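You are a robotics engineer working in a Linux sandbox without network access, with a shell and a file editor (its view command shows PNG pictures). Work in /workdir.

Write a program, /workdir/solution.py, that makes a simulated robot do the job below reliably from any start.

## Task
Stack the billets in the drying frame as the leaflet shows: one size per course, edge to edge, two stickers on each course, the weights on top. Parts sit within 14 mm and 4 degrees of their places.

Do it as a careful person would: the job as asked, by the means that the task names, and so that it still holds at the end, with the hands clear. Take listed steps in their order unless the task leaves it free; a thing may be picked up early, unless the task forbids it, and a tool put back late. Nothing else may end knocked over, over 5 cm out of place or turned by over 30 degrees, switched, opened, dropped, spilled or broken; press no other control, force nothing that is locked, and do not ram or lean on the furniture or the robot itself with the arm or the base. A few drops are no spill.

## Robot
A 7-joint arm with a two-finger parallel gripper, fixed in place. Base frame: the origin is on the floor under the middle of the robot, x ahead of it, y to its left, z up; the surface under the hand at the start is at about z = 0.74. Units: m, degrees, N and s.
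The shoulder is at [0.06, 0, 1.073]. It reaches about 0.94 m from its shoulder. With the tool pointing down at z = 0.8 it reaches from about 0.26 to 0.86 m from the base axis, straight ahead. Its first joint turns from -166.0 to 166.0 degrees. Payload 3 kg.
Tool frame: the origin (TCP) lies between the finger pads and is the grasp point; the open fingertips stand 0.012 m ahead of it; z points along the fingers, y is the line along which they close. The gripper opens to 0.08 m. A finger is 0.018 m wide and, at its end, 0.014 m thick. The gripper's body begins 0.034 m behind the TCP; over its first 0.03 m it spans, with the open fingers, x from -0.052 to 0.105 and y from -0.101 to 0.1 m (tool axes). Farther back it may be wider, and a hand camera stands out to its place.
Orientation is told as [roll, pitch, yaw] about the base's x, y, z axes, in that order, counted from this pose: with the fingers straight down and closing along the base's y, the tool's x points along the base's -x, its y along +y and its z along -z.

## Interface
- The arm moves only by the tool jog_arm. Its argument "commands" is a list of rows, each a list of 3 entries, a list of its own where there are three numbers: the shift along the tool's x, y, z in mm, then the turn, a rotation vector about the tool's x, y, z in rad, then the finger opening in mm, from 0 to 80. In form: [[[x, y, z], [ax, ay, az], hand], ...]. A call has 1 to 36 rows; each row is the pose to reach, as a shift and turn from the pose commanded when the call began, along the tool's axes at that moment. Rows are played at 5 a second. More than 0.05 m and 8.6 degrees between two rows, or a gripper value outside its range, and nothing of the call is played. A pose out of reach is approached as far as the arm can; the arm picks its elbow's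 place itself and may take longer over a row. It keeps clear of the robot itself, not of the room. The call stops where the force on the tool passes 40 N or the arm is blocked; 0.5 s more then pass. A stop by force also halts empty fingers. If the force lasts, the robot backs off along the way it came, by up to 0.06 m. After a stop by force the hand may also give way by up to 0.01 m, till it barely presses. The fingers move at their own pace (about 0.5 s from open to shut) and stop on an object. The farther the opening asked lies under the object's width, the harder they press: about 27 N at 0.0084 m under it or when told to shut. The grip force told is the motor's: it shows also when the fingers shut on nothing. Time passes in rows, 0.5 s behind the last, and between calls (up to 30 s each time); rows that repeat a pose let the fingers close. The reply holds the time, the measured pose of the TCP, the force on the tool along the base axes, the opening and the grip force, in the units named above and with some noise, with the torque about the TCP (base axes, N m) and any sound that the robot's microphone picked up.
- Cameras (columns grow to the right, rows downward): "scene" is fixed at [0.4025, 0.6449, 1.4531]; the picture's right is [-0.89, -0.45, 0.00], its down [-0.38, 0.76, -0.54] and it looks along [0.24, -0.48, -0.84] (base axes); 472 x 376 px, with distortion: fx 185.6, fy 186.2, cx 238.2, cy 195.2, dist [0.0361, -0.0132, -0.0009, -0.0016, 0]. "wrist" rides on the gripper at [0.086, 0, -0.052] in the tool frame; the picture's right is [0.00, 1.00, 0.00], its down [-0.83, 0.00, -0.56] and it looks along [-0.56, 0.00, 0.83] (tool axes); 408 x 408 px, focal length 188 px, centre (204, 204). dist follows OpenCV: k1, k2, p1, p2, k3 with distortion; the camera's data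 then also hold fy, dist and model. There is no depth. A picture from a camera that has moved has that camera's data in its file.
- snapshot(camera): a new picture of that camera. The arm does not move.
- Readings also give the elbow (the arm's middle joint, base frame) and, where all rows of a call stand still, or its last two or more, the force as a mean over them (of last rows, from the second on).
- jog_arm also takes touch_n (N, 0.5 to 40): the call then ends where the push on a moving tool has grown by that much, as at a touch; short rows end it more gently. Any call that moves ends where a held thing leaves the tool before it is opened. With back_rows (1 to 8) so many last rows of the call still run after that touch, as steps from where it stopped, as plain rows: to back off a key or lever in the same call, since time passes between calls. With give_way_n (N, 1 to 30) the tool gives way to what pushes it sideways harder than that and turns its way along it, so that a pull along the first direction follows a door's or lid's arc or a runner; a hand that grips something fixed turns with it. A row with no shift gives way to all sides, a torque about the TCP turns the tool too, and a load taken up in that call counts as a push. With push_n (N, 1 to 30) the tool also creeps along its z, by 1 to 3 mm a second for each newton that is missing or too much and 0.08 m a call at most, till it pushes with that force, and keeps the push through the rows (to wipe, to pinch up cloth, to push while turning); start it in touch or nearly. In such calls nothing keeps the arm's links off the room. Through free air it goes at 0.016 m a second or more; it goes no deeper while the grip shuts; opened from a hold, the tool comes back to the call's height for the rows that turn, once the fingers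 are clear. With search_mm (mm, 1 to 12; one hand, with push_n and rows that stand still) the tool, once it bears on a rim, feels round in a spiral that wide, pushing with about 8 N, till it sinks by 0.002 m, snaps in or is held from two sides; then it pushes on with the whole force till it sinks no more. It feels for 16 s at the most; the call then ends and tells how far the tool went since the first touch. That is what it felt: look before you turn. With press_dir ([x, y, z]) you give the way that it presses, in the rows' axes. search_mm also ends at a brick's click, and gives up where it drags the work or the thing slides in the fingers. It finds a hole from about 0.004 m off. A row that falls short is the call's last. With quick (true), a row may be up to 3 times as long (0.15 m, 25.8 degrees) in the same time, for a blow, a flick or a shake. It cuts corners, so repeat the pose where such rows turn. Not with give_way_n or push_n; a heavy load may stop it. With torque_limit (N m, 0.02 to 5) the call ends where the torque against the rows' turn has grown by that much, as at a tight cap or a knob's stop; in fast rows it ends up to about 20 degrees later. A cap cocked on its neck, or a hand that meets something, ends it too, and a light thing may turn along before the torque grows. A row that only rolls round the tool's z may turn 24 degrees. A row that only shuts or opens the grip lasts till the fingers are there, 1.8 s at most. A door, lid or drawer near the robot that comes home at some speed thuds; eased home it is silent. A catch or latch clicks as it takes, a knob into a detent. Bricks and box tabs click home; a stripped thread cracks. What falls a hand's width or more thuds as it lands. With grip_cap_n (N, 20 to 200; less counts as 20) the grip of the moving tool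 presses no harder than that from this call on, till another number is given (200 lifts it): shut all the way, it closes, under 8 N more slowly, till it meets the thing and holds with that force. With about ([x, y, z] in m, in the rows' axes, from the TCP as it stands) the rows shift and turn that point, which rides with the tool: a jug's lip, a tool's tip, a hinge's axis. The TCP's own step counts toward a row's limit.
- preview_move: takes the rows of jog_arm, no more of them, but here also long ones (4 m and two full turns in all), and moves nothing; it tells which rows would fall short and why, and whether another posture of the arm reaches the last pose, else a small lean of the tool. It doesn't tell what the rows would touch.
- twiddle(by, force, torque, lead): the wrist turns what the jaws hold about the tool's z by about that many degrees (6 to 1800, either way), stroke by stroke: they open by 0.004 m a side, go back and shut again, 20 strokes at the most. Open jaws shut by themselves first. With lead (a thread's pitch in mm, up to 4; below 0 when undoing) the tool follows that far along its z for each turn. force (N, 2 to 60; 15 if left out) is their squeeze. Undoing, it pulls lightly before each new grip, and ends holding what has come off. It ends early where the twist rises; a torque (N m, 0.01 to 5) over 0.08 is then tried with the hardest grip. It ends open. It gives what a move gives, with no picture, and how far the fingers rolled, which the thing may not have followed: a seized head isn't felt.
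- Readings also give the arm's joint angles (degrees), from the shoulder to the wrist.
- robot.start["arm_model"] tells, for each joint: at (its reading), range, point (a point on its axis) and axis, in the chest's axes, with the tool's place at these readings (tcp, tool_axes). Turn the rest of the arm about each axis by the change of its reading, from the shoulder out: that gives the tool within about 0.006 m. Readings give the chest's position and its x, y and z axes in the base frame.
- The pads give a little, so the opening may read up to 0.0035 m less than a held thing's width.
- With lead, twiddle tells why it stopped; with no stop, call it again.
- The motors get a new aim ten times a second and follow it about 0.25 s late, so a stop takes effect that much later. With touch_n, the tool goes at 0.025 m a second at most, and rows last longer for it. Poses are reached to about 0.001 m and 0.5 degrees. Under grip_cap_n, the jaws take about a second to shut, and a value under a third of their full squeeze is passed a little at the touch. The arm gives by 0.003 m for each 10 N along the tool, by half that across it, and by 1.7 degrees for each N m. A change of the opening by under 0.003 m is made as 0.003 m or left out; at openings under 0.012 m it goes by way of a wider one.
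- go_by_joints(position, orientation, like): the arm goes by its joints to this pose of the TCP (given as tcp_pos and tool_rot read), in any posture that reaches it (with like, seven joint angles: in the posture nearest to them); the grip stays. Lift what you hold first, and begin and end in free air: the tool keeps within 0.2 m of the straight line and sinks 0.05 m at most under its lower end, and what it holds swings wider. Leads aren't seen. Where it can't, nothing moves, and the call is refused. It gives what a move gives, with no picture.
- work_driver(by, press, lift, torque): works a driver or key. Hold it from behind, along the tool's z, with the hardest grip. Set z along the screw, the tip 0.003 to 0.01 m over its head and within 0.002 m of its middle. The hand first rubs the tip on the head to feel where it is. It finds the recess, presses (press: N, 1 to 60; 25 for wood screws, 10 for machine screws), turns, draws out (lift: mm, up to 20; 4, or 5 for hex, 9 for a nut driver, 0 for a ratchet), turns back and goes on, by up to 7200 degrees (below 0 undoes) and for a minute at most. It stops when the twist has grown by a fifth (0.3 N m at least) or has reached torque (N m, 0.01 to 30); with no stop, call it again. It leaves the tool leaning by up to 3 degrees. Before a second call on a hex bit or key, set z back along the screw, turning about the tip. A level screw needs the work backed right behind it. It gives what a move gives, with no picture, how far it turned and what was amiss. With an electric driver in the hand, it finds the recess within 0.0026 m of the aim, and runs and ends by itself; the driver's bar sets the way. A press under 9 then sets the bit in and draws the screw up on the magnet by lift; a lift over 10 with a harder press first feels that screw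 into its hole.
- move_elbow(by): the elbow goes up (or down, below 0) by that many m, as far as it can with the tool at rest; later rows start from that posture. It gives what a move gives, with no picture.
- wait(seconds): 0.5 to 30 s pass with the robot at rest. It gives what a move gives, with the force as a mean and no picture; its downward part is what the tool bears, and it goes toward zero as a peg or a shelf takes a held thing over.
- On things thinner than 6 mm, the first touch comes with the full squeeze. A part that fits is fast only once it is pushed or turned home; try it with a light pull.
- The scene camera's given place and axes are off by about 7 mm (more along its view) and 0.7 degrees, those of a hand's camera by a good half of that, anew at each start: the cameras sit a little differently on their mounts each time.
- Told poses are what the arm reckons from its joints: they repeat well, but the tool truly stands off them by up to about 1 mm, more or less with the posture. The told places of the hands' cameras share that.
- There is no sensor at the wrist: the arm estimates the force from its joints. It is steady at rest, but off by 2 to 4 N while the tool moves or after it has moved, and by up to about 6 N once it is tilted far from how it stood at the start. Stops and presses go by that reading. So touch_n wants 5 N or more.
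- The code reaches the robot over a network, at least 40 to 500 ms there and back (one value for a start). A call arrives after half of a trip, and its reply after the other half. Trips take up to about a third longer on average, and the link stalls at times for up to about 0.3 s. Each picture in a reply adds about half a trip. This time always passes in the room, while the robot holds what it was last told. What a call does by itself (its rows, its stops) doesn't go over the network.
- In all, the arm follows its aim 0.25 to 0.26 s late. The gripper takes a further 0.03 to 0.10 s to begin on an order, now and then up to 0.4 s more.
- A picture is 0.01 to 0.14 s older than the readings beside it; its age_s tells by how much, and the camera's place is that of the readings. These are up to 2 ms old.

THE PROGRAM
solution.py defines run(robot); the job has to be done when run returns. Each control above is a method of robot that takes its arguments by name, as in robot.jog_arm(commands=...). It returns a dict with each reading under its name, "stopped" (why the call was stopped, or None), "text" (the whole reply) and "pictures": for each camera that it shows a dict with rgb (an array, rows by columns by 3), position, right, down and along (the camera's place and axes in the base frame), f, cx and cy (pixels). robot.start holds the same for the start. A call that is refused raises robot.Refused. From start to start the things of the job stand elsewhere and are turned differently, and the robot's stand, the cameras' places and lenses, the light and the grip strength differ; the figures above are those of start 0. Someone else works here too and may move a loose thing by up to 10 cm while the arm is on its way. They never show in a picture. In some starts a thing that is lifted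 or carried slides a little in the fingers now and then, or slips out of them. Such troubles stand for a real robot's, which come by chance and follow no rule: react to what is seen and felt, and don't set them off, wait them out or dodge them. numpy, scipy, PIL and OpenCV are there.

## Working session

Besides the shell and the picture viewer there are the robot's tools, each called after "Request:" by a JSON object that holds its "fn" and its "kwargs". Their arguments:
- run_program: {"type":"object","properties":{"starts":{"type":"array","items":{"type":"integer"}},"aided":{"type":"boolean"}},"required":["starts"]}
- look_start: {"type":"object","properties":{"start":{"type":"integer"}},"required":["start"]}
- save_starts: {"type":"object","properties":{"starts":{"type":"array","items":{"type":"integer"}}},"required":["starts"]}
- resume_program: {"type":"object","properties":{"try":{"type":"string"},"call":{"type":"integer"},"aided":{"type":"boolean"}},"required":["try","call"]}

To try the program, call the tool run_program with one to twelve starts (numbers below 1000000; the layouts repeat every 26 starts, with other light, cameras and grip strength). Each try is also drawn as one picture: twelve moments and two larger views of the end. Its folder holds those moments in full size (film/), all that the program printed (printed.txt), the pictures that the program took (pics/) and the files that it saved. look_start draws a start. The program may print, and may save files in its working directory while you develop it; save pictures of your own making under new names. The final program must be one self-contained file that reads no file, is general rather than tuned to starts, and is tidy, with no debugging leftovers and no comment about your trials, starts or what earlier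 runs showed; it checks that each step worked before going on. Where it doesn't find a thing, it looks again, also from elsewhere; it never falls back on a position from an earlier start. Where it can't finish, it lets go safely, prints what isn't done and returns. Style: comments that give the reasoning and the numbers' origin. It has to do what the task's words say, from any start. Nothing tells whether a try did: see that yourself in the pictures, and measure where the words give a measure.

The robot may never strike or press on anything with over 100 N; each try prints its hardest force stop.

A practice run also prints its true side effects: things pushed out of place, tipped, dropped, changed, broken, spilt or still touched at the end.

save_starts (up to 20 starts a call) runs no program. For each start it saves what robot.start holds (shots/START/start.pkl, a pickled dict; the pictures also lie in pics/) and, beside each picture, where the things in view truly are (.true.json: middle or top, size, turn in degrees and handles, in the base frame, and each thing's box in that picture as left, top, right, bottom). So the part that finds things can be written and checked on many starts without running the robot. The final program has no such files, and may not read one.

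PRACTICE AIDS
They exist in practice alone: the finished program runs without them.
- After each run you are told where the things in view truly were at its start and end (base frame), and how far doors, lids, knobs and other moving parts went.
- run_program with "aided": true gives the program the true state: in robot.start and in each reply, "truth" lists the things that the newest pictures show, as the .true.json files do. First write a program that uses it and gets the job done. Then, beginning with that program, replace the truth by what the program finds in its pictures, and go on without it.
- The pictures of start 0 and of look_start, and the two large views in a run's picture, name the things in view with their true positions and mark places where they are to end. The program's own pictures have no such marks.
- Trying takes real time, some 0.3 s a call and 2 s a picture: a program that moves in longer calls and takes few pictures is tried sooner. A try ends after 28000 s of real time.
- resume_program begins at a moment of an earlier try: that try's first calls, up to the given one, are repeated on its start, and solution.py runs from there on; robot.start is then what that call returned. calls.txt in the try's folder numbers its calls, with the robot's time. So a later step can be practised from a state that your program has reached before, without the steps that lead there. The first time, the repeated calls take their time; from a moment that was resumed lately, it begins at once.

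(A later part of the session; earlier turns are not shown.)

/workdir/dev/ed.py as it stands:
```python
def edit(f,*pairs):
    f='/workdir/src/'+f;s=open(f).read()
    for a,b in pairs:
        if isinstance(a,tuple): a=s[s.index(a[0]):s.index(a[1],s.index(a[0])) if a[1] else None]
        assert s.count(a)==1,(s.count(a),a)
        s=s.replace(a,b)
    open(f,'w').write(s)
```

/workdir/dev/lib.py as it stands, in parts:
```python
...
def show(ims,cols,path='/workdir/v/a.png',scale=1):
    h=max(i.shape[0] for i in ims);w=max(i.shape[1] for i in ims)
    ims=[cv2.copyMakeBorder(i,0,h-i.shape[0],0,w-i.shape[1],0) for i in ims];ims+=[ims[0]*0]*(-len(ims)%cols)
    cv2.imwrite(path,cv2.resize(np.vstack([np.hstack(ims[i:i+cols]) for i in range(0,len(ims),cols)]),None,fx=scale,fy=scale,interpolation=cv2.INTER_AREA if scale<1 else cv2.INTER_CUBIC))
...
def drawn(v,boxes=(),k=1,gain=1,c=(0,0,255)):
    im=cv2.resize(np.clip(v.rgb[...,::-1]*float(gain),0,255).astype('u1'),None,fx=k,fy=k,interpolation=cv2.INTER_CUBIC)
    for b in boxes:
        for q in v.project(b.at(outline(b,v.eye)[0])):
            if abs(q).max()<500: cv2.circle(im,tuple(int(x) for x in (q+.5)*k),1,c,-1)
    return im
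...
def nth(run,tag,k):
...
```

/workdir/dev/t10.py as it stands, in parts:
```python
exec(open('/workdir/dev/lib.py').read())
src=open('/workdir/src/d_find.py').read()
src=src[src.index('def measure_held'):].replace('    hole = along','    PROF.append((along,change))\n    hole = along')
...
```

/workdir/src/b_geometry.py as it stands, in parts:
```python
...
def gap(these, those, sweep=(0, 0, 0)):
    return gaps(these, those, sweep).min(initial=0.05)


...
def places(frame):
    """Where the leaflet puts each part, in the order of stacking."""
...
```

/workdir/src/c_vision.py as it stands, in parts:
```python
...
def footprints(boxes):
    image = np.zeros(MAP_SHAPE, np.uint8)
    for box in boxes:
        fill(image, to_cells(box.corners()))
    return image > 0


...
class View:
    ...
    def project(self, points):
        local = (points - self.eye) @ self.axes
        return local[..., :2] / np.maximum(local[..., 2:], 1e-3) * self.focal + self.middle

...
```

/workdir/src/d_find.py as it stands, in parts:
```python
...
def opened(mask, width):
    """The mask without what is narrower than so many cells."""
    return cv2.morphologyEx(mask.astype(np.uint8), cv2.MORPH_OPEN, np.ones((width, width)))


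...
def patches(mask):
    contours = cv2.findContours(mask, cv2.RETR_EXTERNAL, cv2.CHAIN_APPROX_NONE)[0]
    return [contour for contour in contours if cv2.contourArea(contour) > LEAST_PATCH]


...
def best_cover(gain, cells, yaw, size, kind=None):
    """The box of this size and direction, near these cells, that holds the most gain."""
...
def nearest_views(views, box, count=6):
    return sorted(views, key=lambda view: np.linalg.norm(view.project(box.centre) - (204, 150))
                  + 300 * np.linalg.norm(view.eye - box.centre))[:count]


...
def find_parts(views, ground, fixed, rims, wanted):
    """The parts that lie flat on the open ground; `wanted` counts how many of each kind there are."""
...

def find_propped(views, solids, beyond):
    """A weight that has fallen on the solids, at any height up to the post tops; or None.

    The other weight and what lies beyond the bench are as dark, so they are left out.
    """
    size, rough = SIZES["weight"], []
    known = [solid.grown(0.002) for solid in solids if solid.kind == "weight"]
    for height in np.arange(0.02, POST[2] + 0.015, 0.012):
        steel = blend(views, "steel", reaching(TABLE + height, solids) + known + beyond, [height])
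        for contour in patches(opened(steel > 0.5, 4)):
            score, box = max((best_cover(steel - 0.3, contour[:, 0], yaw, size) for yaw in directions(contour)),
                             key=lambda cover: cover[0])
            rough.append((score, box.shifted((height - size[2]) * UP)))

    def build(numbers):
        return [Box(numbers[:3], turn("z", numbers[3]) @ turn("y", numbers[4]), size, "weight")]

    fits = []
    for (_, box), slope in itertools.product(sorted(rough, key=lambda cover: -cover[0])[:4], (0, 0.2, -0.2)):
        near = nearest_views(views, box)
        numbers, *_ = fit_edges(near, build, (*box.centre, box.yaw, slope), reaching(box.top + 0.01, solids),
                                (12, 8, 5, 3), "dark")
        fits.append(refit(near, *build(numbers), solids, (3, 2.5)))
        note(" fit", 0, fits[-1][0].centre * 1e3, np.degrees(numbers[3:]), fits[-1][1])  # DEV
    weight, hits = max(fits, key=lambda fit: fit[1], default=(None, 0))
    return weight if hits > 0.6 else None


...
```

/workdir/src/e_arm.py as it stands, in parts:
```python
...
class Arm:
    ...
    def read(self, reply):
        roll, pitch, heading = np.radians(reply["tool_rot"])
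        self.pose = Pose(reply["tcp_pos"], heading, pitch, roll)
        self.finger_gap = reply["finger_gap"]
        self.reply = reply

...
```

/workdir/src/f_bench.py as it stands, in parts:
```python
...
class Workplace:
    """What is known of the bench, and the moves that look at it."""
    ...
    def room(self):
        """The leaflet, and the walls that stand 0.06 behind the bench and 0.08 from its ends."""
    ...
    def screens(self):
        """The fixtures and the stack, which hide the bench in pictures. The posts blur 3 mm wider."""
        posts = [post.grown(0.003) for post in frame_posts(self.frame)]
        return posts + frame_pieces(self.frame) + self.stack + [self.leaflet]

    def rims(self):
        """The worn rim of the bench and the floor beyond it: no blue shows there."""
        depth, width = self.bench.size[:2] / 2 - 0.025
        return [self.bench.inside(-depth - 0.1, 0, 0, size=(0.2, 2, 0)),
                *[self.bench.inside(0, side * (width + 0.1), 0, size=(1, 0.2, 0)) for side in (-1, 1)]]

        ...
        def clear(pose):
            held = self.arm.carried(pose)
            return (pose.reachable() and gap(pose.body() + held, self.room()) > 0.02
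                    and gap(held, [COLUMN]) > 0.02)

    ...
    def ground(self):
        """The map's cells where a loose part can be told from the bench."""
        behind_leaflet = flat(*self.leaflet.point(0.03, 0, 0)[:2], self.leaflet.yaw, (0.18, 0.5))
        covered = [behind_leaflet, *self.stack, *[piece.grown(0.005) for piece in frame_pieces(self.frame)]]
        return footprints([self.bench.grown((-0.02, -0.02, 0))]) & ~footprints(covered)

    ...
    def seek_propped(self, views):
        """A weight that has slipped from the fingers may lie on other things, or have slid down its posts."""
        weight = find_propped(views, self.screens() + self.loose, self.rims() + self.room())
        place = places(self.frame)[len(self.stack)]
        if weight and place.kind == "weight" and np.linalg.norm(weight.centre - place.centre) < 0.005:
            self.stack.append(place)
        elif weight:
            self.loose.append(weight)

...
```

```bash
cd /workdir && cat dev/lib.py dev/x_drop2.py dev/devtools.py dev/t32.py; ls dev
```

```text
import glob,pickle,time,sys
for f in sorted(glob.glob('/workdir/src/*.py')): exec(compile(open(f).read(),f,'exec'))
def load(n): return pickle.load(open(sorted(glob.glob(f'/workdir/runs/*_start{n}/survey.pkl'))[-1],'rb'))
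STARTS=[0,2,4,5,6,7,12,13,16,17,19,23]
def tbox(t):
    s=t['size'];return Box(t['centre'],turn('z',np.radians(t['yaw']+90)),(s[1],s[0],s[2]),t['name'].replace('short ',''))
def show(ims,cols,path='/workdir/v/a.png',scale=1):
    h=max(i.shape[0] for i in ims);w=max(i.shape[1] for i in ims)
    ims=[cv2.copyMakeBorder(i,0,h-i.shape[0],0,w-i.shape[1],0) for i in ims];ims+=[ims[0]*0]*(-len(ims)%cols)
    cv2.imwrite(path,cv2.resize(np.vstack([np.hstack(ims[i:i+cols]) for i in range(0,len(ims),cols)]),None,fx=scale,fy=scale,interpolation=cv2.INTER_AREA if scale<1 else cv2.INTER_CUBIC))
def col(m,lo,hi):
    o=cv2.applyColorMap(np.clip((np.nan_to_num(m)-lo)/(hi-lo)*255,0,255).astype('u1'),cv2.COLORMAP_TURBO);o[np.isnan(m)]=0;return o
def world(n,cls=None):
    d=pickle.load(open('/workdir/dev/worlds.pkl','rb'))[n];cls=cls or Workplace;w=cls.__new__(cls)
    w.bench,w.leaflet,w.frame=[Box(*d[k]) for k in('bench','leaflet','frame')];w.loose=[Box(*p) for p in d['loose']];w.mount=d['mount'];return w
def sketch(w,extra=(),S=300,title=''):
    im=np.full((int(1.1*S),int(1.55*S),3),255,'u1');b=w.bench
    px=lambda P:(np.c_[.775-b.local(P)[:,1],.45-b.local(P)[:,0]]*S*8).astype('i4')
    def dr(x,c,f=True):
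        h=cv2.convexHull(px(x.corners()));cv2.fillConvexPoly(im,h,c,cv2.LINE_AA,3) if f else cv2.polylines(im,[h],True,c,1,cv2.LINE_AA,3)
    dr(b,(240,215,190));dr(w.leaflet,(200,200,200))
    for x in frame_pieces(w.frame): dr(x,(0,190,230) if x.size[2]>.02 else (150,230,250))
    C={'square billet':(60,60,200),'narrow billet':(60,160,60),'wide billet':(200,90,60),'sticker':(170,60,170),'weight':(0,0,0)}
    for x in w.loose: dr(x,C[x.kind])
    cv2.circle(im,tuple(int(v) for v in px(SHOULDER[None])[0]),int(.793*S*8),(120,120,120),1,cv2.LINE_AA,3)
    for x,c in extra: dr(x,c,False)
    cv2.putText(im,title,(3,18),0,.6,(0,0,0),2);return im
def note(*a): pass
def keep(*a): pass
def unplain(x):
    if isinstance(x,tuple) and x and isinstance(x[0],str) and x[0]=='view': v=View(*x[1:]);v.rgb=x[1]['rgb'];return v
    if isinstance(x,tuple) and x and isinstance(x[0],str) and x[0]=='box': return Box(*x[1:])
    if isinstance(x,list): return [unplain(y) for y in x]
    return x
def kept(run,tags=None):
    f=open(sorted(glob.glob(f'/workdir/runs/{run}*/keep.pkl'),key=len)[0],'rb')
    while True:
        try: t,a,w=pickle.load(f)
        except Exception: return
        if not tags or t in tags: yield t,unplain(a),unplain(w)
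def drawn(v,boxes=(),k=1,gain=1,c=(0,0,255)):
    im=cv2.resize(np.clip(v.rgb[...,::-1]*float(gain),0,255).astype('u1'),None,fx=k,fy=k,interpolation=cv2.INTER_CUBIC)
    for b in boxes:
        for q in v.project(b.at(outline(b,v.eye)[0])):
            if abs(q).max()<500: cv2.circle(im,tuple(int(x) for x in (q+.5)*k),1,c,-1)
    return im
def true(*a): pass
_M=pickle.load(open('/workdir/shots/0/start.pkl','rb'))['arm_model']
def fk(q):
    R,t=np.eye(3),np.array([0,0,1.073]);P,A=[],[]
    for a,p,ax,v in zip(_M['at'],np.array(_M['point']),np.array(_M['axis']),q):
        P.append(R@p+t);A.append(R@ax);r=Rotation.from_rotvec(np.radians(v-a)*ax).as_matrix();t=R@(p-r@p)+t;R=R@r
    return np.array(P),np.array(A),R@_M['tcp']+t
def pics(run,lo,hi,mount=np.zeros(6)):
    import json,os
    out=[]
    for f in sorted(glob.glob(f'/workdir/runs/{run}/pics/*_wrist.json'),key=lambda f:int(os.path.basename(f).split('_')[0])):
        if lo<=int(os.path.basename(f).split('_')[0])<=hi:
            p=json.load(open(f));p['rgb']=cv2.imread(f[:-4]+'png')[...,::-1].copy();v=View(p,.08,mount);v.rgb=p['rgb'];out.append(v)
    return out
def nth(run,tag,k):
    f=open(f'/workdir/runs/{run}/keep.pkl','rb');P=[]
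    while True:
        p=f.tell()
        try: t,a,w=pickle.load(f)
        except Exception: break
        if t==tag: P.append(p)
    f.seek(P[k]);t,a,w=pickle.load(f);return t,unplain(a),unplain(w)
_tv=Workplace.travel;_D=dict(left=2,rng=None)
def _travel(self,goal):
    arm=self.arm
    if arm.held and arm.held.kind=='weight' and _D['left'] and not self.taken.part.propped:
        if _D['rng'] is None: _D['rng']=np.random.default_rng(int(self.frame.centre[0]*1e6))
        rng=_D['rng']
        if rng.random()<(.8 if len(self.stack)>=18 else .5) and (len(self.stack)>=18 or _D['left']==2):
            _D['left']-=1;path=self.route(goal);k=int(len(path)*rng.uniform(.45,1.05));path+=path[-1:]*6
            arm.follow(path[:k]);note(' DROP',arm.pose.centre*1e3);arm.opening=.035;arm.jog(path[k:k+2]);arm.opening=0;arm.jog([arm.pose]*4)
    _tv(self,goal)
Workplace.travel=_travel
import pickle
def _f(x):
    if isinstance(x,(float,np.floating)): return ('%.2f'%x if abs(x)<1 else '%.1f'%x)
    if isinstance(x,(np.ndarray,list,tuple)): return '('+' '.join(_f(y) for y in x)+')'
    return str(x)
_LOG=open('log.txt','w')
def note(*a):
    s=' '.join(map(_f,a));_LOG.write(s if s.startswith(' ') else '\n'+s);_LOG.flush()
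def _plain(x):
    if isinstance(x,View): return ('view',x._pic,x.opening,x._mount)
    if isinstance(x,Box): return ('box',x.centre,x.axes,x.size,x.kind)
    if isinstance(x,(list,tuple)): return [_plain(y) for y in x]
    return x
_KEEP=open('keep.pkl','wb')
def keep(tag,*a):
    w=_W[0];pickle.dump((tag,_plain(a),_plain([w.frame,w.bench,w.leaflet,w.loose])),_KEEP);_KEEP.flush()
_W=[]
_vi=View.__init__
def _init(self,picture,opening,mount): self._pic=picture;_vi(self,picture,opening,mount)
View.__init__=_init
_sm=View.set_mount
def _set(self,m): self._mount=np.array(m);_sm(self,m)
View.set_mount=_set
_wi=Workplace.__init__
def _winit(self,robot): _W.append(self);_wi(self,robot)
Workplace.__init__=_winit

_TRUTH=[None]
def _look(self):
    r=self.robot.snapshot(camera="wrist");_TRUTH[0]=r.get('truth')
    return View(r["pictures"]["wrist"], self.arm.finger_gap, self.mount)
Workplace.look=_look
def true(boxes):
    if not _TRUTH[0]: return
    for b in boxes:
        T=[t for t in _TRUTH[0] if t['name'].endswith(b.kind)]
        t=min(T,key=lambda t:np.linalg.norm(t['centre']-b.centre),default=None)
        if t and np.linalg.norm(t['centre']-b.centre)<.04: note(' T',tuple(int(round(v*1e3)) for v in b.local(np.array(t['centre']))),int(round(np.degrees(wrap(np.radians(t['yaw']+90)-b.yaw,np.pi)))))

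_POST=open('post.txt','w')
_rd=Arm.read
def _read(self,reply):
    _rd(self,reply)
    if "joint angles" in reply: _POST.write(' '.join(map(str,[reply["clock"],*reply["tcp_pos"],*reply["tool_rot"],*reply["joint angles"],*reply["elbow"]]))+'\n');_POST.flush()
Arm.read=_read
exec(open('/workdir/dev/lib.py').read())
import os,re
from multiprocessing import Pool
def job(a):
    r,k=a;t,(V,b,stack),(frame,bench,leaf,loose)=list(kept(r,['resurvey']))[k]
    w=Workplace.__new__(Workplace);w.frame,w.bench,w.leaflet,w.stack=frame,bench,leaf,stack
    wanted=Counter(p.kind for p in places(frame)[len(stack):]);P=find_parts(V,w.ground(),w.screens(),w.rims(),wanted);miss=wanted-Counter(p.kind for p in P)
    out=[];ims=[];t0=time.time();global note
    def note(*a): out.append((np.round(a[2]).astype(int).tolist(),np.round(a[3]).tolist(),round(a[4],2)))
    s=f'{r} {k} {dict(miss)}'
    for _ in range(miss['weight']):
        out.clear();g=footprints([bench.grown((-.02,-.02,0))])&~footprints([p.grown(.005) for p in P+stack if p.kind=='weight'])
        x=find_propped(V,w.screens()+P,w.rims()+w.room())
        s+='\n   %s %s'%(max(out,key=lambda o:o[2],default=None),sorted([float(o[2]) for o in out])[::-1][:6])
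        if x:
            s+=' gap %.1f'%(gap([x],w.screens()+P)*1e3);P.append(x);v=nearest_views(V,x)[0];c=np.clip(v.project(x.centre).astype(int),130,278)
            ims.append(drawn(v,[x],1,1.3)[c[1]-130:c[1]+130,c[0]-130:c[0]+130])
    return s+' %.0fs'%(time.time()-t0),ims
J=[(os.path.basename(d),k) for d in sorted(glob.glob('runs/%s_*'%sys.argv[1])) for k,_ in enumerate(kept(os.path.basename(d),['resurvey']))]
I=[]
with Pool(2) as p:
    for s,ims in p.imap(job,J):
        if '{}' not in s: print(s)
        I+=ims
show(I,7)
base.py
build.py
cal0.pkl
cal12.pkl
cal13.pkl
cal16.pkl
cal17.pkl
cal19.pkl
cal2.pkl
cal23.pkl
cal4.pkl
cal5.pkl
cal6.pkl
cal7.pkl
cols.py
devtools.py
ed.py
fitframe.py
fixleaf.py
hand.py
leaf.py
lib.py
log.py
mkworlds.py
regress.py
sim.py
stats.py
t1.py
t10.py
t11.py
t12.py
t13.py
t14.py
t2.py
t20.py
t21.py
t22.py
t23.py
t24.py
t25.py
t26.py
t27.py
t28.py
t29.py
t3.py
t30.py
t31.py
t32.py
t33.py
t34.py
t35.py
t36.py
t37.py
t38.py
t39.py
t4.py
t40.py
t41.py
t5.py
t6.py
t7.py
t8.py
t9.py
vis.py
worlds.pkl
x_drag.py
x_drag2.py
x_drop.py
x_drop2.py
x_esc.py
x_exp.py
x_exp2.py
x_survey.py
x_thread.py
```

```bash
cd /workdir && for r in 041_start9 041_start0 041_start22 041_start10 041_start16; do echo == $r; grep -n -B2 "TROUBLE" runs/$r/log.txt | grep -v "^--" | grep -v survey | cut -c1-230 | head -24; done
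```

```text
== 041_start9
3-0 stack squ (275 -428) 0 t67 see (0.06 0.26) -0.07 1.0 see (-2.0 -0.09) -0.09 0.99 grip 34.7 22.1 T (2 0 -1) 0 down (-0.54 -0.20 0.50)
4-1 carry wei (615 -394) 14 t126 see (0.08 -1.2) 0.22 0.91 see (0.39 0.08) -0.14 0.98 grip 25.0 22.0 DROP (357.6 -421.2 988.8)
5:TROUBLE the part slipped out of the fingers (306.9 -410.3 990.3) (0.80 -0.70 0.40) 152.9 () frame (-0.04 -0.04) -0.01 556 0.88
8-1 carry wei (330 -433) -2 t242 see (-0.29 0.23) 0.12 0.80 see (0.77 -0.17) 0.02 0.84 grip 25.0 22.6
9:TROUBLE the part slipped out of the fingers (330.7 -434.0 920.6) (1.1 0.10 0.30) 291.7 () frame (0.12 0.06) 0.02 561 0.89
26-10 drag nar (307 -343) -12 t1089 see (0.32 -0.79) 0.04 1.0 see (0.77 -0.64) 0.12 0.95 top (0.03 -0.32 -0.39) p 7.9 p 8.7 dragged (0.76 0.12 -0.10) (4.3 1.0 8.2) None
27-10 stack nar (269 -383) 7 t1114 see (-0.70 9.6) 4.2 1.0 see (-1.8 0.38) 0.04 1.0
28:TROUBLE the narrow billet lies too close to the frame for this move (276.5 -377.4 840.2) (0.80 -0.50 2.3) 1123.6 () frame (-0.11 -0.04) 0.02 117 1.0
35-15 drag wid (571 -73) 25 t1432 see (0.29 0.27) -0.01 1.0 see (0.23 -0.14) 0.03 0.99 top (0.74 -0.75 -0.31) p 8.7 dragged (-1.0 -0.56 -0.20) (-2.9 -3.5 12.1) None
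36-15 stack wid (593 -54) 7 t1457 see (0.38 2.0) 0.26 1.0 see (1.7 -0.10) -0.03 0.99
37:TROUBLE the wide billet lies too close to the frame for this move (592.2 -55.9 835.9) (0.80 -0.50 1.9) 1465.9 () frame (-0.24 -0.09) 0.06 83 1.0
43-18 stack wei (98 -458) 22 t1696 see (0.29 -0.21) 0.18 1.0 see (-0.05 0.31) -0.11 0.93 grip 25.0 21.6 held (0.20 0.13) (-0.39 -0.28) 99.0 50 thread (-0.50 -0.83 0.27) thread (-0.50 -0.83 0.27)
44-19 stack wei (60 -521) 22 t1730 see (0.33 0.46) 0.05 1.0 see (-0.50 -0.17) 0.04 1.0 grip 25.0 21.7 DROP (520.4 -329.7 987.8)
45:TROUBLE the part slipped out of the fingers (526.5 -321.5 990.5) (1.0 -0.80 2.0) 1756.0 () frame (-0.51 -0.01) 0.04 59 1.0
== 041_start0
6-1 stack squ (404 326) 0 t213 see (-0.16 0.15) 0.00 1.0 see (0.00 -0.83) 0.09 1.0 grip 34.8 27.1 T (0 0 -1) 0 down (-0.37 0.14 0.60) push 0.45 -2.5 False
7-2 carry wei (728 92) 14 t280 see (-14.8 -13.1) 0.26 1.0 see (0.25 0.30) 0.16 0.83 grip 24.8 26.6 DROP (485.9 305.6 989.3)
8:TROUBLE the part slipped out of the fingers (429.3 326.6 990.0) (0.80 0.30 -0.70) 310.9 () frame (0.08 0.16) 0.01 510 0.91
26-15 drag wid (310 103) 12 t1264 see (-0.20 -0.43) -0.05 1.0 see (0.48 0.57) -0.05 0.99 top (0.07 0.33 -0.09) p 10.5 p 7.6 p 10.8 dragged (-0.00 -0.65 -0.30) (1.8 -4.3 11.5) None
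27-15 stack wid (300 182) 7 t1294 see (-33.3 -1.7) -0.07 1.0
28:TROUBLE the wide billet lies too close to the frame for this move (300.7 183.8 990.5) (1.0 -1.4 0.90) 1298.9 () frame (-0.67 0.18) 0.05 65 1.0
33-17 stack sti (742 334) 0 t1535 see (-0.81 1.5) 0.07 1.0 see (0.82 -0.36) 0.13 1.0 grip 24.5 27.2 down (0.17 -0.34 -0.70) T (1 0 -34) 0
34-18 stack wei (439 324) 22 t1575 see (-0.13 -0.15) 0.03 1.0 see (-0.04 -0.41) -0.04 1.0 grip 24.8 26.2 DROP (447.6 127.4 990.7)
35:TROUBLE the part slipped out of the fingers (436.9 83.3 990.6) (0.50 -2.0 0.60) 1602.9 () frame (-0.47 0.05) 0.08 59 1.0
38-18 carry wei (448 117) -16 t1704 see (1.6 -0.53) -0.00 0.96 see (1.8 -0.02) 0.03 0.92 grip 24.8 27.3
39:TROUBLE the part slipped out of the fingers (431.3 -227.0 990.9) (0.10 0.40 0.00) 1749.0 (heard: thud) frame (-0.47 0.16) 0.03 60 1.0
41-18 stack wei (434 -214) 22 t1857 see (0.28 0.16) 0.09 1.0 see (-0.62 -0.39) -0.04 0.97 grip 24.8 27.0 held (3.1 0.10) (0.73 0.10) 99.8 46 thread (0.09 -0.39 2.9) thread (0.09 -0.39 2.9)
42-19 stack wei (399 -496) 22 t1898 see (0.52 0.37) -0.07 1.0 see (-0.38 -0.22) 0.03 0.95 grip 24.8 27.1
43:TROUBLE the part slipped out of the fingers (401.2 -496.6 891.1) (0.10 1.4 0.20) 1920.7 () frame (-0.82 0.27) 0.06 59 1.0
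45-19 stack wei (400 -494) 22 t1991 see (0.40 0.55) -0.14 1.0 see (-0.17 -0.41) 0.04 0.97 grip 24.8 26.5
46:TROUBLE the part slipped out of the fingers (615.9 -169.8 990.8) (0.20 -1.6 1.9) 2017.3 (heard: thud) frame (-2.0 0.15) 0.03 60 0.98
== 041_start22
4-1 stack squ (180 497) 0 t135 see (-0.01 -0.05) 0.02 1.0 see (0.05 -0.15) -0.02 1.0 grip 35.0 38.0 T (-1 0 0) 0 down (0.34 0.70 -0.20) push -0.68 -1.9 False
5-2 carry wei (575 469) 0 t198 see (-0.43 -0.78) 0.11 0.91 see (-0.67 0.42) -0.07 0.73 grip 25.1 38.0 DROP (287.0 505.9 991.5)
6:TROUBLE the part slipped out of the fingers (215.0 491.6 989.8) (0.60 -0.80 1.3) 228.6 () frame (-0.03 0.14) 0.01 486 0.99
27-17 stack sti (344 704) 0 t1354 see (-0.11 -2.2) -0.04 1.0 see (0.88 0.54) -0.03 1.0 grip 24.3 37.8 down (0.28 -0.23 -0.60) T (-1 0 -34) -1
28-18 stack wei (185 524) 22 t1394 see (-0.35 -0.18) 0.00 1.0 see (0.96 -0.03) 0.04 1.0 grip 25.1 37.9 DROP (436.3 416.1 989.1)
29:TROUBLE the part slipped out of the fingers (453.6 404.6 989.7) (-0.10 1.1 0.90) 1424.2 () frame (0.52 0.10) -0.03 59 1.0
32:TROUBLE a finger came down on the stack (455.5 403.0 912.5) (-0.10 -0.80 1.7) 1547.2 () frame (-0.05 -0.02) -0.03 58 1.0
35:TROUBLE a finger came down on the stack (455.9 402.7 912.3) (-0.80 0.30 1.1) 1669.1 () frame (0.13 -0.10) 0.02 60 1.0
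38:TROUBLE a finger came down on the stack (455.5 402.8 912.0) (0.90 -1.3 4.0) 1804.8 () frame (0.01 0.16) 0.01 59 1.0
41:TROUBLE a finger came down on the stack (455.6 403.3 912.6) (0.10 -0.30 1.4) 1936.3 () frame (0.60 -0.11) -0.02 59 1.0
== 041_start10
5-1 stack squ (458 -261) 0 t179 see (-0.26 0.60) 0.10 1.0 see (2.0 0.33) -0.08 1.0 grip 34.8 33.1 T (-2 1 -10) 0 down (-0.03 0.73 9.9) push -0.32 0.13 False
6-2 carry wei (685 -24) 22 t238 see (-0.58 -0.08) 0.14 1.0 see (-0.02 0.08) -0.06 1.0 grip 24.9 33.5 DROP (504.5 -206.7 989.2)
7:TROUBLE the part slipped out of the fingers (452.8 -231.3 990.6) (-0.90 -0.40 1.0) 267.6 () frame (-0.15 0.04) -0.02 511 0.97
33-18 stack wei (417 -242) 22 t1571 see (0.64 -0.21) -0.08 1.0 see (-0.50 0.40) 0.03 0.84 grip 24.9 33.2 held (3.8 -0.81) (-1.4 0.06) 99.2 50 thread (0.79 0.20 1.7) thread (0.79 0.20 1.7)
34-19 stack wei (723 231) 22 t1608 see (-1.2 0.04) -0.23 1.0 see (0.43 -0.15) 0.07 0.97 grip 24.9 33.1 DROP (582.0 112.9 989.2)
35:TROUBLE the part slipped out of the fingers (518.8 75.2 990.0) (-1.7 1.9 2.0) 1633.7 () frame (1.4 0.03) 0.04 61 0.93
38:TROUBLE no weight was found that the hand can get at (415.5 27.4 989.0) (-2.1 1.8 1.4) 1762.5 () frame (1.1 0.17) 0.03 61 0.93
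41:TROUBLE no weight was found that the hand can get at (207.2 -529.5 1015.1) (-0.70 1.9 2.6) 1862.6 () frame (0.71 0.06) -0.00 61 0.92
44:TROUBLE no weight was found that the hand can get at (209.6 529.4 1014.6) (0.00 2.2 1.5) 1985.6 () frame (1.4 -0.04) 0.03 60 0.93
47:TROUBLE no weight was found that the hand can get at (288.7 499.4 1015.5) (-0.30 2.4 2.6) 2098.0 () frame (1.3 -0.06) -0.04 62 0.92
50:TROUBLE no weight was found that the hand can get at (225.6 -524.1 1015.1) (0.20 2.6 2.5) 2212.1 () frame (0.98 0.10) 0.03 60 0.93
53:TROUBLE no weight was found that the hand can get at (190.9 534.2 1015.8) (0.20 2.9 1.2) 2323.7 () frame (0.73 0.09) -0.02 60 0.92
== 041_start16
14-7 stack nar (472 -202) 0 t703 see (2.0 0.19) -0.00 1.0 see (-1.8 -0.08) -0.02 0.99 grip 43.8 25.4 T (2 0 0) 0 down (-0.48 -0.03 0.70)
15-8 stack nar (432 -284) 0 t750 see (2.4 -0.91) -0.25 0.50
16:TROUBLE a narrow billet is not where it was (433.4 -284.5 989.3) (-0.60 3.9 -0.30) 755.3 () frame (-0.21 -0.06) -0.02 117 1.0
30-17 stack sti (736 377) 0 t1522 see (-0.03 -0.06) -0.14 1.0 see (0.12 0.82) 0.05 1.0 grip 24.6 25.2 down (0.28 -0.21 0.20)
31-18 drag wei (676 25) 12 t1564 see (-10.2 -1.1) -0.02 0
32:TROUBLE a weight is not where it was (668.4 -65.9 989.9) (-1.1 4.6 -1.8) 1570.5 () frame (-0.54 0.12) -0.02 60 1.0
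36-19 drag wei (764 116) 12 t1724 see (0.03 0.26) 0.01 1.0 see (-0.08 -1.0) 0.08 1.0 top (0.03 0.74 0.81) p 16.3 p 18.1 dragged (4.9 1.3 -0.30) (6.2 6.1 13.5) None
37-19 stack wei (723 86) 22 t1757 see (0.74 -0.52) 0.09 0.94 see (0.42 -0.57) -0.10 0.73 grip 25.0 25.0 DROP (518.5 5.6 990.5)
38:TROUBLE the part slipped out of the fingers (481.4 -3.6 990.1) (-0.60 1.5 -3.4) 1787.7 () frame (0.02 0.19) -0.00 60 1.0
43-19 stack wei (338 -341) 22 t2056 see (0.05 0.19) -0.03 1.0 see (-0.24 -0.24) 0.03 1.0 grip 25.0 25.4 DROP (462.7 -7.3 989.9)
44:TROUBLE the part slipped out of the fingers (462.2 -6.8 990.7) (0.30 0.70 -0.70) 2086.8 () frame (-0.32 -0.09) -0.09 62 1.0
```

```bash
cd /workdir && sed -n 1,55p runs/041_start21/log.txt | cut -c1-250
```

```text
 frame 0.93
survey {} ()
0 carry wei (535 527) 14 t87 see (0.55 -0.58) -0.09 1.0 see (-0.48 0.16) 0.11 1.0 STOP (0.18 -0.39 12.8) (-0.40 -0.70 3.0) (-0.06 -0.05 0.21) STOP (0.48 -0.09 13.0) (-1.9 0.60 -0.10) (-0.11 -0.15 0.19)
TROUBLE the hand came down on something (537.3 526.4 769.6) (-1.9 0.60 -0.10) 126.0 () frame 0.93
survey {} ((weight (477.0 554.6) 14.0))
0 drag wei (477 554) 12 t207 see (-0.04 0.42) -0.01 1.0 see (-0.31 -1.3) 0.12 1.0 top (0.00 0.18 1.3) p 17.3 dragged (0.03 3.3 -0.30) (-3.7 0.70 15.2) None
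0 carry wei (498 537) -14 t260 see (0.27 0.83) -0.39 1.0 see (0.88 -0.87) 0.04 1.0 grip 25.0 20.7 DROP (697.2 203.2 989.5)
TROUBLE the part slipped out of the fingers (711.9 129.8 990.5) (-0.20 0.10 0.50) 297.5 () frame 0.93
survey {'weight': 1} ()
survey {'weight': 1} () fit 0 (-80.9 154.2 813.9) (-2.6 0.35) 0 fit 0 (-134.7 134.3 750.3) (5.4 10.8) 0 fit 0 (-130.7 119.1 761.6) (-0.72 -12.0) 0 fit 0 (-103.7 139.5 787.3) (-180.4 -0.40) 0 fit 0 (-105.9 155.5 786.7) (-173.0 10.7) 0 fit 0 (-72.9 163
0 drag wei (603 532) 0 t413 see (0.74 -0.76) 0.07 1.0 see (0.04 1.2) -0.09 1.0 top (-0.10 0.10 1.0) p 17.4 dragged (2.0 2.8 -0.20) (5.8 5.7 14.8) None
0 stack squ (546 122) 14 t474 see (0.16 -0.06) 0.01 1.0 see (-0.38 -0.48) -0.06 1.0 grip 34.9 21.0 T (0 0 1) 0 down (-0.20 0.72 -0.12)
1 carry wei (583 514) 7 t523 see (-0.47 1.0) 0.03 1.0 see (0.27 -0.17) 0.03 1.0 grip 25.0 20.9 down (-0.33 0.67 0.04)
1 stack squ (179 507) 0 t571 see (0.31 -0.08) -0.11 1.0 see (-0.01 0.36) 0.04 1.0 grip 34.9 21.4 T (-1 1 0) 0 down (-0.24 0.35 -0.10) push 0.37 -0.37 False
2 stack squ (649 4) 0 t638 see (-0.00 0.24) 0.04 1.0 see (-0.03 -0.41) -0.13 0.98 grip 34.9 21.4 T (2 -1 0) 0 down (0.19 0.08 1.2) push -0.19 -1.1 False
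3 stack squ (95 627) 0 t709 see (0.15 0.44) -0.04 1.0 see (-0.27 0.45) 0.06 1.0 grip 34.9 20.9 T (2 2 0) 0 down (0.13 0.20 0.70) push 0.25 -0.94 False
4 stack squ (848 -78) -7 t783 see (1.3 -1.4) 0.11 1.0 see (-1.3 0.44) 0.05 1.0 grip 34.9 21.3 T (1 1 0) 0 down (0.17 0.55 0.14) push -0.02 -2.1 False push 0.05 -2.5 False course 1.0 ((1 1) (1 0) (-1 0) (-1 0) (-1 -1)) T (2 -2 0) 0 T (1 -2 0) 0 T (-1 
5 stack sti (747 193) 14 t873 see (-0.45 -1.7) -0.33 0.80 see (0.56 1.3) 0.28 0.76 STOP (-0.14 -0.24 28.2) (1.3 -1.1 2.9) (0.32 0.33 0.01) STOP (0.16 0.06 28.5) (1.4 0.20 3.8) (0.21 0.35 -0.01)
TROUBLE the hand came down on something (746.3 195.0 785.1) (1.4 0.20 3.8) 893.8 () frame (-0.05 0.09) 0.01 177 0.98
survey {'weight': 1} ()
survey {'weight': 1} () fit 0 (-179.1 21.2 686.3) (-167.1 -1.0) 0 fit 0 (-58.0 172.1 829.6) (-167.8 9.6) 0 fit 0 (-150.3 66.0 647.8) (-165.9 -11.3) 0 fit 0 (-89.9 114.1 768.0) (-176.3 -1.5) 0 fit 0 (-63.2 174.9 835.3) (-167.4 11.2) 0 fit 0 (-102.6 12
5 stack sti (748 194) 14 t1006 see (0.47 -0.26) -0.52 0.78 see (1.8 0.55) 0.33 0.72 STOP (0.18 0.08 27.5) (0.10 -0.10 1.9) (-0.06 0.01 0.06) STOP (0.38 0.18 27.4) (0.50 0.00 2.6) (-0.04 0.14 0.07)
TROUBLE the hand came down on something (748.4 195.3 784.0) (0.50 0.00 2.6) 1042.2 () frame (0.02 0.18) 0.00 175 0.99
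survey {'weight': 1} ()
survey {'weight': 1} () fit 0 (-36.7 188.4 833.4) (-2.5 1.6) 0 fit 0 (-108.1 141.7 753.0) (1.4 11.5) 0 fit 0 (-78.7 156.5 796.4) (-6.0 -10.4) 0 fit 0 (-38.6 180.6 821.6) (-5.4 2.2) 0 fit 0 (-104.1 149.6 765.0) (1.4 11.5) 0 fit 0 (-85.7 154.7 792.3) (
5 stack sti (748 195) 22 t1154 see (-0.96 -0.24) -0.58 0.81 see (0.78 1.3) 0.35 0.80 STOP (0.30 0.38 28.9) (3.2 -0.50 5.7) (0.35 0.60 -0.04) STOP (0.50 0.68 28.8) (1.8 0.00 2.8) (0.23 0.42 0.00)
TROUBLE the hand came down on something (747.0 196.3 786.1) (1.8 0.00 2.8) 1189.8 () frame (0.04 -0.18) 0.01 174 1.0
survey {'weight': 1} ()
survey {'weight': 1} () fit 0 (-131.1 127.2 762.4) (7.3 -1.0) 0 fit 0 (-103.8 155.4 801.0) (9.7 11.5) 0 fit 0 (-82.4 176.7 843.5) (6.1 -12.7) 0 fit 0 (-101.4 148.5 796.0) (4.1 -2.5) 0 fit 0 (-114.2 145.7 789.0) (9.7 11.5) 0 fit 0 (-46.0 207.3 890.6) 
5 stack sti (749 195) 22 t1303 see (0.67 -0.40) -0.33 0.80 see (0.10 0.17) 0.06 0
TROUBLE a sticker is not where it was (750.5 194.6 837.0) (1.0 0.50 1.3) 1342.0 () frame (0.11 0.35) 0.01 176 0.99
survey {'weight': 1} ()
survey {'weight': 1} () fit 0 (18.9 220.1 849.1) (176.3 -7.1) 0 fit 0 (-27.0 194.0 827.8) (173.9 8.0) 0 fit 0 (-99.1 157.5 753.0) (176.0 -11.5) 0 fit 0 (14.5 229.3 857.2) (183.3 -3.2) 0 fit 0 (-64.4 161.0 775.1) (172.3 9.3) 0.20 fit 0 (-126.9 277.2 9
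5 stack sti (748 195) 0 t1451 see (0.25 0.45) -0.64 0.78 see (-1.8 -0.17) 0.17 0.80 STOP (0.28 0.24 25.2) (2.0 -0.80 1.6) (0.04 0.29 0.05) STOP (0.28 0.64 25.1) (0.90 0.10 3.0) (0.11 0.25 0.00)
TROUBLE the hand came down on something (775.4 175.2 779.8) (0.90 0.10 3.0) 1490.7 () frame (0.04 -0.03) -0.01 173 0.99
survey {'weight': 1} ()
survey {'weight': 1} () fit 0 (-117.9 122.9 765.3) (-4.6 1.4) 0.21 fit 0 (-126.3 132.1 764.9) (0.06 9.8) 0 fit 0 (-89.9 151.7 803.4) (-3.3 -10.5) 0 fit 0 (-46.9 188.8 840.0) (1.4 -0.98) 0 fit 0 (-113.0 144.2 783.4) (-1.5 9.7) 0 fit 0 (-76.2 159.3 801
5 stack sti (749 195) 0 t1608 see (0.39 0.11) -0.52 0.81 see (-2.4 0.87) 0.27 0
TROUBLE a sticker is not where it was (722.0 218.0 834.6) (1.0 -0.50 1.9) 1642.5 () frame (0.13 0.03) 0.01 174 0.99
survey {'weight': 1} ()
survey {'weight': 1} () fit 0 (-118.6 122.8 755.3) (-178.3 0.74) 0 fit 0 (-134.9 106.5 740.9) (-179.1 9.0) 0 fit 0 (-88.1 172.3 802.2) (-169.6 -10.6) 0 fit 0 (-99.9 132.0 778.9) (-182.9 -1.8) 0.19 fit 0 (-114.5 121.6 762.2) (-181.3 3.3) 0 fit 0 (-123
5 stack sti (749 195) -7 t1754 see (0.66 -0.01) -0.44 0
TROUBLE a sticker is not where it was (722.6 217.9 991.5) (1.2 -0.80 1.3) 1784.8 (out of reach, approached as far as the arm can: row 1) frame (0.08 0.37) 0.01 176 0.99
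survey {'weight': 1} ()
survey {'weight': 1} () fit 0 (-37.3 186.9 830.0) (177.8 0.83) 0 fit 0 (-83.2 152.7 791.2) (173.6 13.4) 0 fit 0 (-108.0 148.0 753.0) (180.0 -11.5) 0 fit 0 (-19.1 186.1 826.8) (170.8 -4.8) 0 fit 0 (10.1 213.1 863.4) (173.2 -6.8) 0 fit 0 (-83.2 229.4 9
5 stack sti (749 195) -7 t1895 see (-0.10 -0.16) -0.56 0.84 see (1.6 -0.17) 0.13 0.84 STOP (0.07 0.29 25.0) (0.40 0.50 2.3) (0.09 0.09 0.05) STOP (-0.23 -0.11 24.9) (0.40 0.10 0.60) (0.02 0.17 0.10)
TROUBLE the hand came down on something (774.7 175.0 780.7) (0.40 0.10 0.60) 1934.6 () frame (0.05 0.01) 0.04 174 1.0
survey {'weight': 1} ()
survey {'weight': 1} () fit 0 (-88.8 145.6 791.6) (-181.8 3.0) 0 fit 0 (-146.6 101.1 722.4) (-182.6 13.1) 0 fit 0 (-106.3 130.0 753.0) (-171.6 -11.5) 0 fit 0 (-113.2 123.4 766.2) (-184.2 -0.82) 0.18 fit 0 (-107.1 128.8 777.3) (-185.8 11.1) 0 fit 0 (-
5 stack sti (749 195) -14 t2046 see (0.11 0.51) -0.68 0
TROUBLE a sticker is not where it was (723.1 216.5 990.8) (0.50 0.90 0.20) 2082.0 () frame (0.05 0.31) 0.01 175 0.99
survey {'weight': 1} ()
survey {'weight': 1} () fit 0 (23.2 217.8 846.3) (175.4 -7.3) 0 fit 0 (20.8 212.8 849.4) (174.0 -3.2) 0 fit 0 (-94.5 161.1 753.0) (174.3 -11.5) 0 fit 0 (700.8 210.0 761.9) (-50.8 6.0) 0.88 fit 0 (700.8 210.0 761.9) (-50.8 6.0) 0.88 fit 0 (700.8 210.0
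5 carry wei (700 209) 1 t2187 see (0.43 0.23) 0.29 0.80 see (0.25 -1.6) -0.39 0.67 grip 26.7 21.0 down (-0.75 -0.39 2.3) frame (0.03 0.19) -0.00 172 0.99
survey {} ()
```

```bash
cd /workdir && cat > /tmp/e1.py <<'EOF'
exec(open('/workdir/dev/ed.py').read())
edit('d_find.py',
('def find_propped(views, solids, beyond):','def find_propped(views, bench, solids, beyond):'),
('''        for contour in patches(opened(steel > 0.5, 4)):
            score, box = max((best_cover(steel - 0.3''','''        for contour in patches(opened((steel > 0.5) & footprints([bench]), 4)):
            score, box = max((best_cover(steel - 0.3'''))
edit('f_bench.py',('find_propped(views, self.screens()','find_propped(views, self.bench, self.screens()'))
EOF
python /tmp/e1.py; cat > dev/t42.py <<'EOF'
exec(open('/workdir/dev/lib.py').read())
import os,re
from multiprocessing import Pool
def job(a):
    r,k=a;t,(V,b,stack),(frame,bench,leaf,loose)=nth(r,'resurvey',k)
    w=Workplace.__new__(Workplace);w.frame,w.bench,w.leaflet,w.stack=frame,bench,leaf,stack
    wanted=Counter(p.kind for p in places(frame)[len(stack):]);P=find_parts(V,w.ground(),w.screens(),w.rims(),wanted);miss=wanted-Counter(p.kind for p in P)
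    out=[];ims=[];t0=time.time();global note
    def note(*a): out.append((np.round(a[2]).astype(int).tolist(),np.round(a[3]).tolist(),round(float(a[4]),2)))
    s=f'{r} {k} n={len(stack)} {dict(miss)}'
    for _ in range(miss['weight']):
        out.clear()
        x=find_propped(V,w.bench,w.screens()+P,w.rims()+w.room())
        s+='\n   %s %s'%(max(out,key=lambda o:o[2],default=None),sorted([float(o[2]) for o in out])[::-1][:6])
        if x:
            s+=' gap %.1f'%(gap([x],w.screens()+P)*1e3);P.append(x);v=nearest_views(V,x)[0];c=np.clip(v.project(x.centre).astype(int),130,278)
            ims.append(drawn(v,[x],1,1.3)[c[1]-130:c[1]+130,c[0]-130:c[0]+130])
    return s+' %.0fs'%(time.time()-t0),ims
J=eval(sys.argv[1])
I=[]
with Pool(2) as p:
    for s,ims in p.imap(job,J):
        print(s);I+=ims
if I: show(I,5)
EOF
OMP_NUM_THREADS=1 python dev/t42.py "[('041_start13',k) for k in (0,1,2,7)]+[('041_start21',k) for k in (1,2,3,11,12,13)]+[('041_start10',k) for k in (1,2,3,4)]"
```

```text
041_start13 0 n=18 {} 0s
041_start13 1 n=18 {} 0s
041_start13 2 n=18 {'weight': 1}
   ([312, 393, 896], [39.0, 0.0], 0.92) [0.92, 0.92, 0.92, 0.92, 0.92, 0.92] gap -0.9 19s
041_start13 7 n=18 {'weight': 1}
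   ([315, 398, 896], [41.0, 0.0], 0.95) [0.95, 0.95, 0.95, 0.95, 0.95, 0.95] gap -4.0 19s
041_start21 1 n=0 {'weight': 1}
   ([691, 209, 773], [-57.0, -1.0], 0.91) [0.91, 0.91, 0.91, 0.91, 0.91, 0.91] gap -2.3 15s
041_start21 2 n=5 {'weight': 1}
   ([700, 211, 763], [-51.0, 6.0], 0.9) [0.9, 0.9, 0.9, 0.9, 0.9, 0.9] gap -3.7 17s
041_start21 3 n=5 {'weight': 1}
   ([701, 211, 762], [129.0, -6.0], 0.89) [0.89, 0.89, 0.89, 0.89, 0.89, 0.89] gap -4.2 13s
041_start21 11 n=5 {} 0s
041_start21 12 n=18 {'weight': 1}
   ([493, 428, 895], [136.0, -0.0], 1.0) [1.0, 1.0, 1.0, 1.0, 1.0, 1.0] gap -21.4 13s
041_start21 13 n=18 {'weight': 1}
   ([493, 428, 895], [136.0, -0.0], 1.0) [1.0, 1.0, 1.0, 1.0, 1.0, 1.0] gap -20.9 14s
041_start10 1 n=2 {} 0s
041_start10 2 n=2 {} 0s
041_start10 3 n=19 {'weight': 1}
   ([577, 219, 814], [91.0, 34.0], 0.95) [0.95, 0.0, 0.0, 0.0, 0.0, 0.0] gap 0.4 18s
041_start10 4 n=19 {'weight': 1}
   None [] 15s
```

View /workdir/v/a.png

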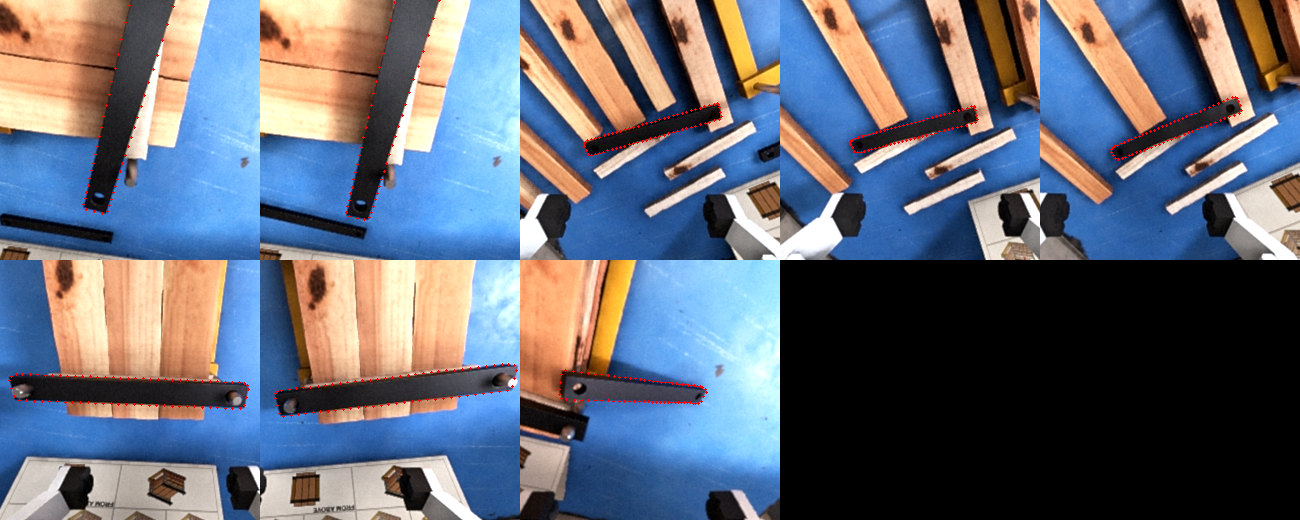

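```bash
cd /workdir && cat > dev/t43.py <<'EOF'
import re,glob,sys
for pat in sys.argv[1:]:
  rows=[]
  for f in sorted(glob.glob(f'/workdir/runs/{pat}_*/log.txt')):
    L=open(f).read().split('\n')
    for i,l in enumerate(L[:-1]):
        m=re.match(r'(\d+) drag (\w+) \((-?\d+) (-?\d+)\) (-?\d+)',l)
        if m and 'dragged' in l:
            for n in L[i+1:i+3]:
                k=re.match(r'(\d+) (\w+) (\w+) \((-?\d+) (-?\d+)\) (-?\d+) t\d+ see \((\S+) (\S+)\) (\S+) (\S+)',n)
                if k and k[3]==m[2]:
                    d=((int(k[4])-int(m[3]))**2+(int(k[5])-int(m[4]))**2)**.5
                    if d<210: rows.append((f.split('/')[-2][4:],m[2],int(m[5]),round(d),float(k[7]),float(k[8]),float(k[9]),float(k[10]))); break
  print(pat,len(rows))
  for r in rows:
    if abs(r[4])>5 or abs(r[5])>5 or abs(r[6])>2 or r[7]<.6: print('  ',r)
EOF
python dev/t43.py 036 041; grep -n "for .* in range(8)" -A6 src/e_arm.py | head; grep -c drag runs/036_*/log.txt | tr '\n' ' '
```

```text
036 52
   ('start54', 'wid', 12, 30, 1.2, -6.6, 1.4, 1.0)
   ('start61', 'nar', -12, 55, 1.5, -7.3, 1.3, 1.0)
   ('start68', 'wei', 12, 51, 7.2, -5.9, -0.47, 0.94)
   ('start74', 'nar', 12, 56, 0.69, 8.8, 1.1, 1.0)
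   ('start75', 'nar', -12, 57, 0.4, -9.4, -2.1, 1.0)
   ('start75', 'wid', 25, 54, -1.7, 10.5, -2.3, 1.0)
   ('start75', 'wei', 12, 57, 0.0, 0.0, 0.0, 0.0)
   ('start75', 'wei', -12, 57, 0.0, 0.0, 0.0, 0.0)
041 41
   ('start0', 'wei', 12, 52, -14.8, -13.1, 0.26, 1.0)
   ('start0', 'nar', 12, 30, 0.62, 4.3, -2.2, 1.0)
   ('start0', 'wid', 12, 80, -33.3, -1.7, -0.07, 1.0)
   ('start22', 'nar', 12, 54, -1.4, 4.9, -2.1, 1.0)
   ('start9', 'nar', -12, 55, -0.7, 9.6, 4.2, 1.0)
204:        for _ in range(8):
205-            missing = force - self.reply["wrist_force"][2]
206-            if abs(missing) < 2:
207-                break
208-            self.jog([self.pose.shifted(-0.0003 * missing * UP)] * 2)
209-
210-    def set_opening(self, opening):
runs/036_start52/log.txt:4 runs/036_start53/log.txt:3 runs/036_start54/log.txt:6 runs/036_start55/log.txt:3 runs/036_start58/log.txt:10 runs/036_start61/log.txt:4 runs/036_start63/log.txt:3 runs/036_start64/log.txt:2 runs/036_start68/log.txt:7 runs/036_start74/log.txt:5 runs/036_start75/log.txt:6 runs/036_start77/log.txt:5 
```

```bash
cd /workdir && cat > dev/build.py <<'EOF'
import sys,glob,ast,re,builtins
s=''.join(open(f).read() for f in sorted(glob.glob('/workdir/src/*.py')))
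if sys.argv[1:]:
    for extra in sys.argv[1:]: s+='\n\n'+open(extra).read()
else:
    s=''.join(l for l in s.splitlines(True) if not l.rstrip().endswith('# DEV'))
    tree=ast.parse(s)
    for i,l in enumerate(s.split('\n'),1):
        if len(l)>120: print('long',i,len(l),l.strip()[:70])
    words=re.findall(r'\w+',re.sub(r'#.*','',s))
    defs={n.name for n in ast.walk(tree) if isinstance(n,(ast.FunctionDef,ast.ClassDef))}
    defs|={n.id for n in ast.walk(tree) if isinstance(n,ast.Name) and isinstance(n.ctx,ast.Store)}
    defs|={n.attr for n in ast.walk(tree) if isinstance(n,ast.Attribute) and isinstance(n.ctx,ast.Store)}
    defs|={(a.asname or a.name) for n in ast.walk(tree) if isinstance(n,(ast.Import,ast.ImportFrom)) for a in n.names}
    args={a.arg for n in ast.walk(tree) if isinstance(n,ast.arguments) for a in n.args+n.kwonlyargs+[x for x in (n.vararg,n.kwarg) if x]}
    args|={n.name for n in ast.walk(tree) if isinstance(n,ast.ExceptHandler) and n.name}
    print('unused',[d for d in defs if words.count(d)<2])
    print('undefined',{n.id for n in ast.walk(tree) if isinstance(n,ast.Name)}-defs-args-set(dir(builtins)))
    for f in ast.walk(tree):
        if isinstance(f,ast.FunctionDef):
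            st={n.id for n in ast.walk(f) if isinstance(n,ast.Name) and isinstance(n.ctx,ast.Store)}|{a.arg for a in f.args.args}
            ld={n.id for n in ast.walk(f) if isinstance(n,ast.Name) and isinstance(n.ctx,ast.Load)}
            if st-ld-{'_','self','cls'}: print('unread in',f.name,st-ld-{'_','self'})
    print(len(s.split('\n')),'lines')
open('/workdir/solution.py','w').write(s)
EOF
python dev/build.py; cat dev/ed.py
```

```text
long 558 121 for dark, contour in [(dark, contour) for dark, mask in ((True, steel)
long 820 124 return [link] + [housing.inside(0, 0, 0, size=(long, 0.186, high)) for
long 913 126 self.read(self.robot.go_by_joints(position=self.reply["tcp_pos"], orie
long 1084 123 poses = [pose for pose in poses if np.all(abs(self.bench.local(pose.ce
long 1407 143 taken = footprints([*others, *[move.part for way in waiting for move i
long 1413 123 lines = np.linspace(-1, 1, 11)[:, None, None] * (part.size[0] - part.s
long 1596 123 move = min(moves, key=lambda move: (sum(move.pose.is_like(pose) for po
long 1615 122 self.push(course[-1:], self.across(course[-1], self.frame.local(course
unused ['run']
undefined set()
1780 lines
def edit(f,*pairs):
    f='/workdir/src/'+f;s=open(f).read()
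    for a,b in pairs:
        if isinstance(a,tuple): a=s[s.index(a[0]):s.index(a[1],s.index(a[0])) if a[1] else None]
        assert s.count(a)==1,(s.count(a),a)
        s=s.replace(a,b)
    open(f,'w').write(s)
```

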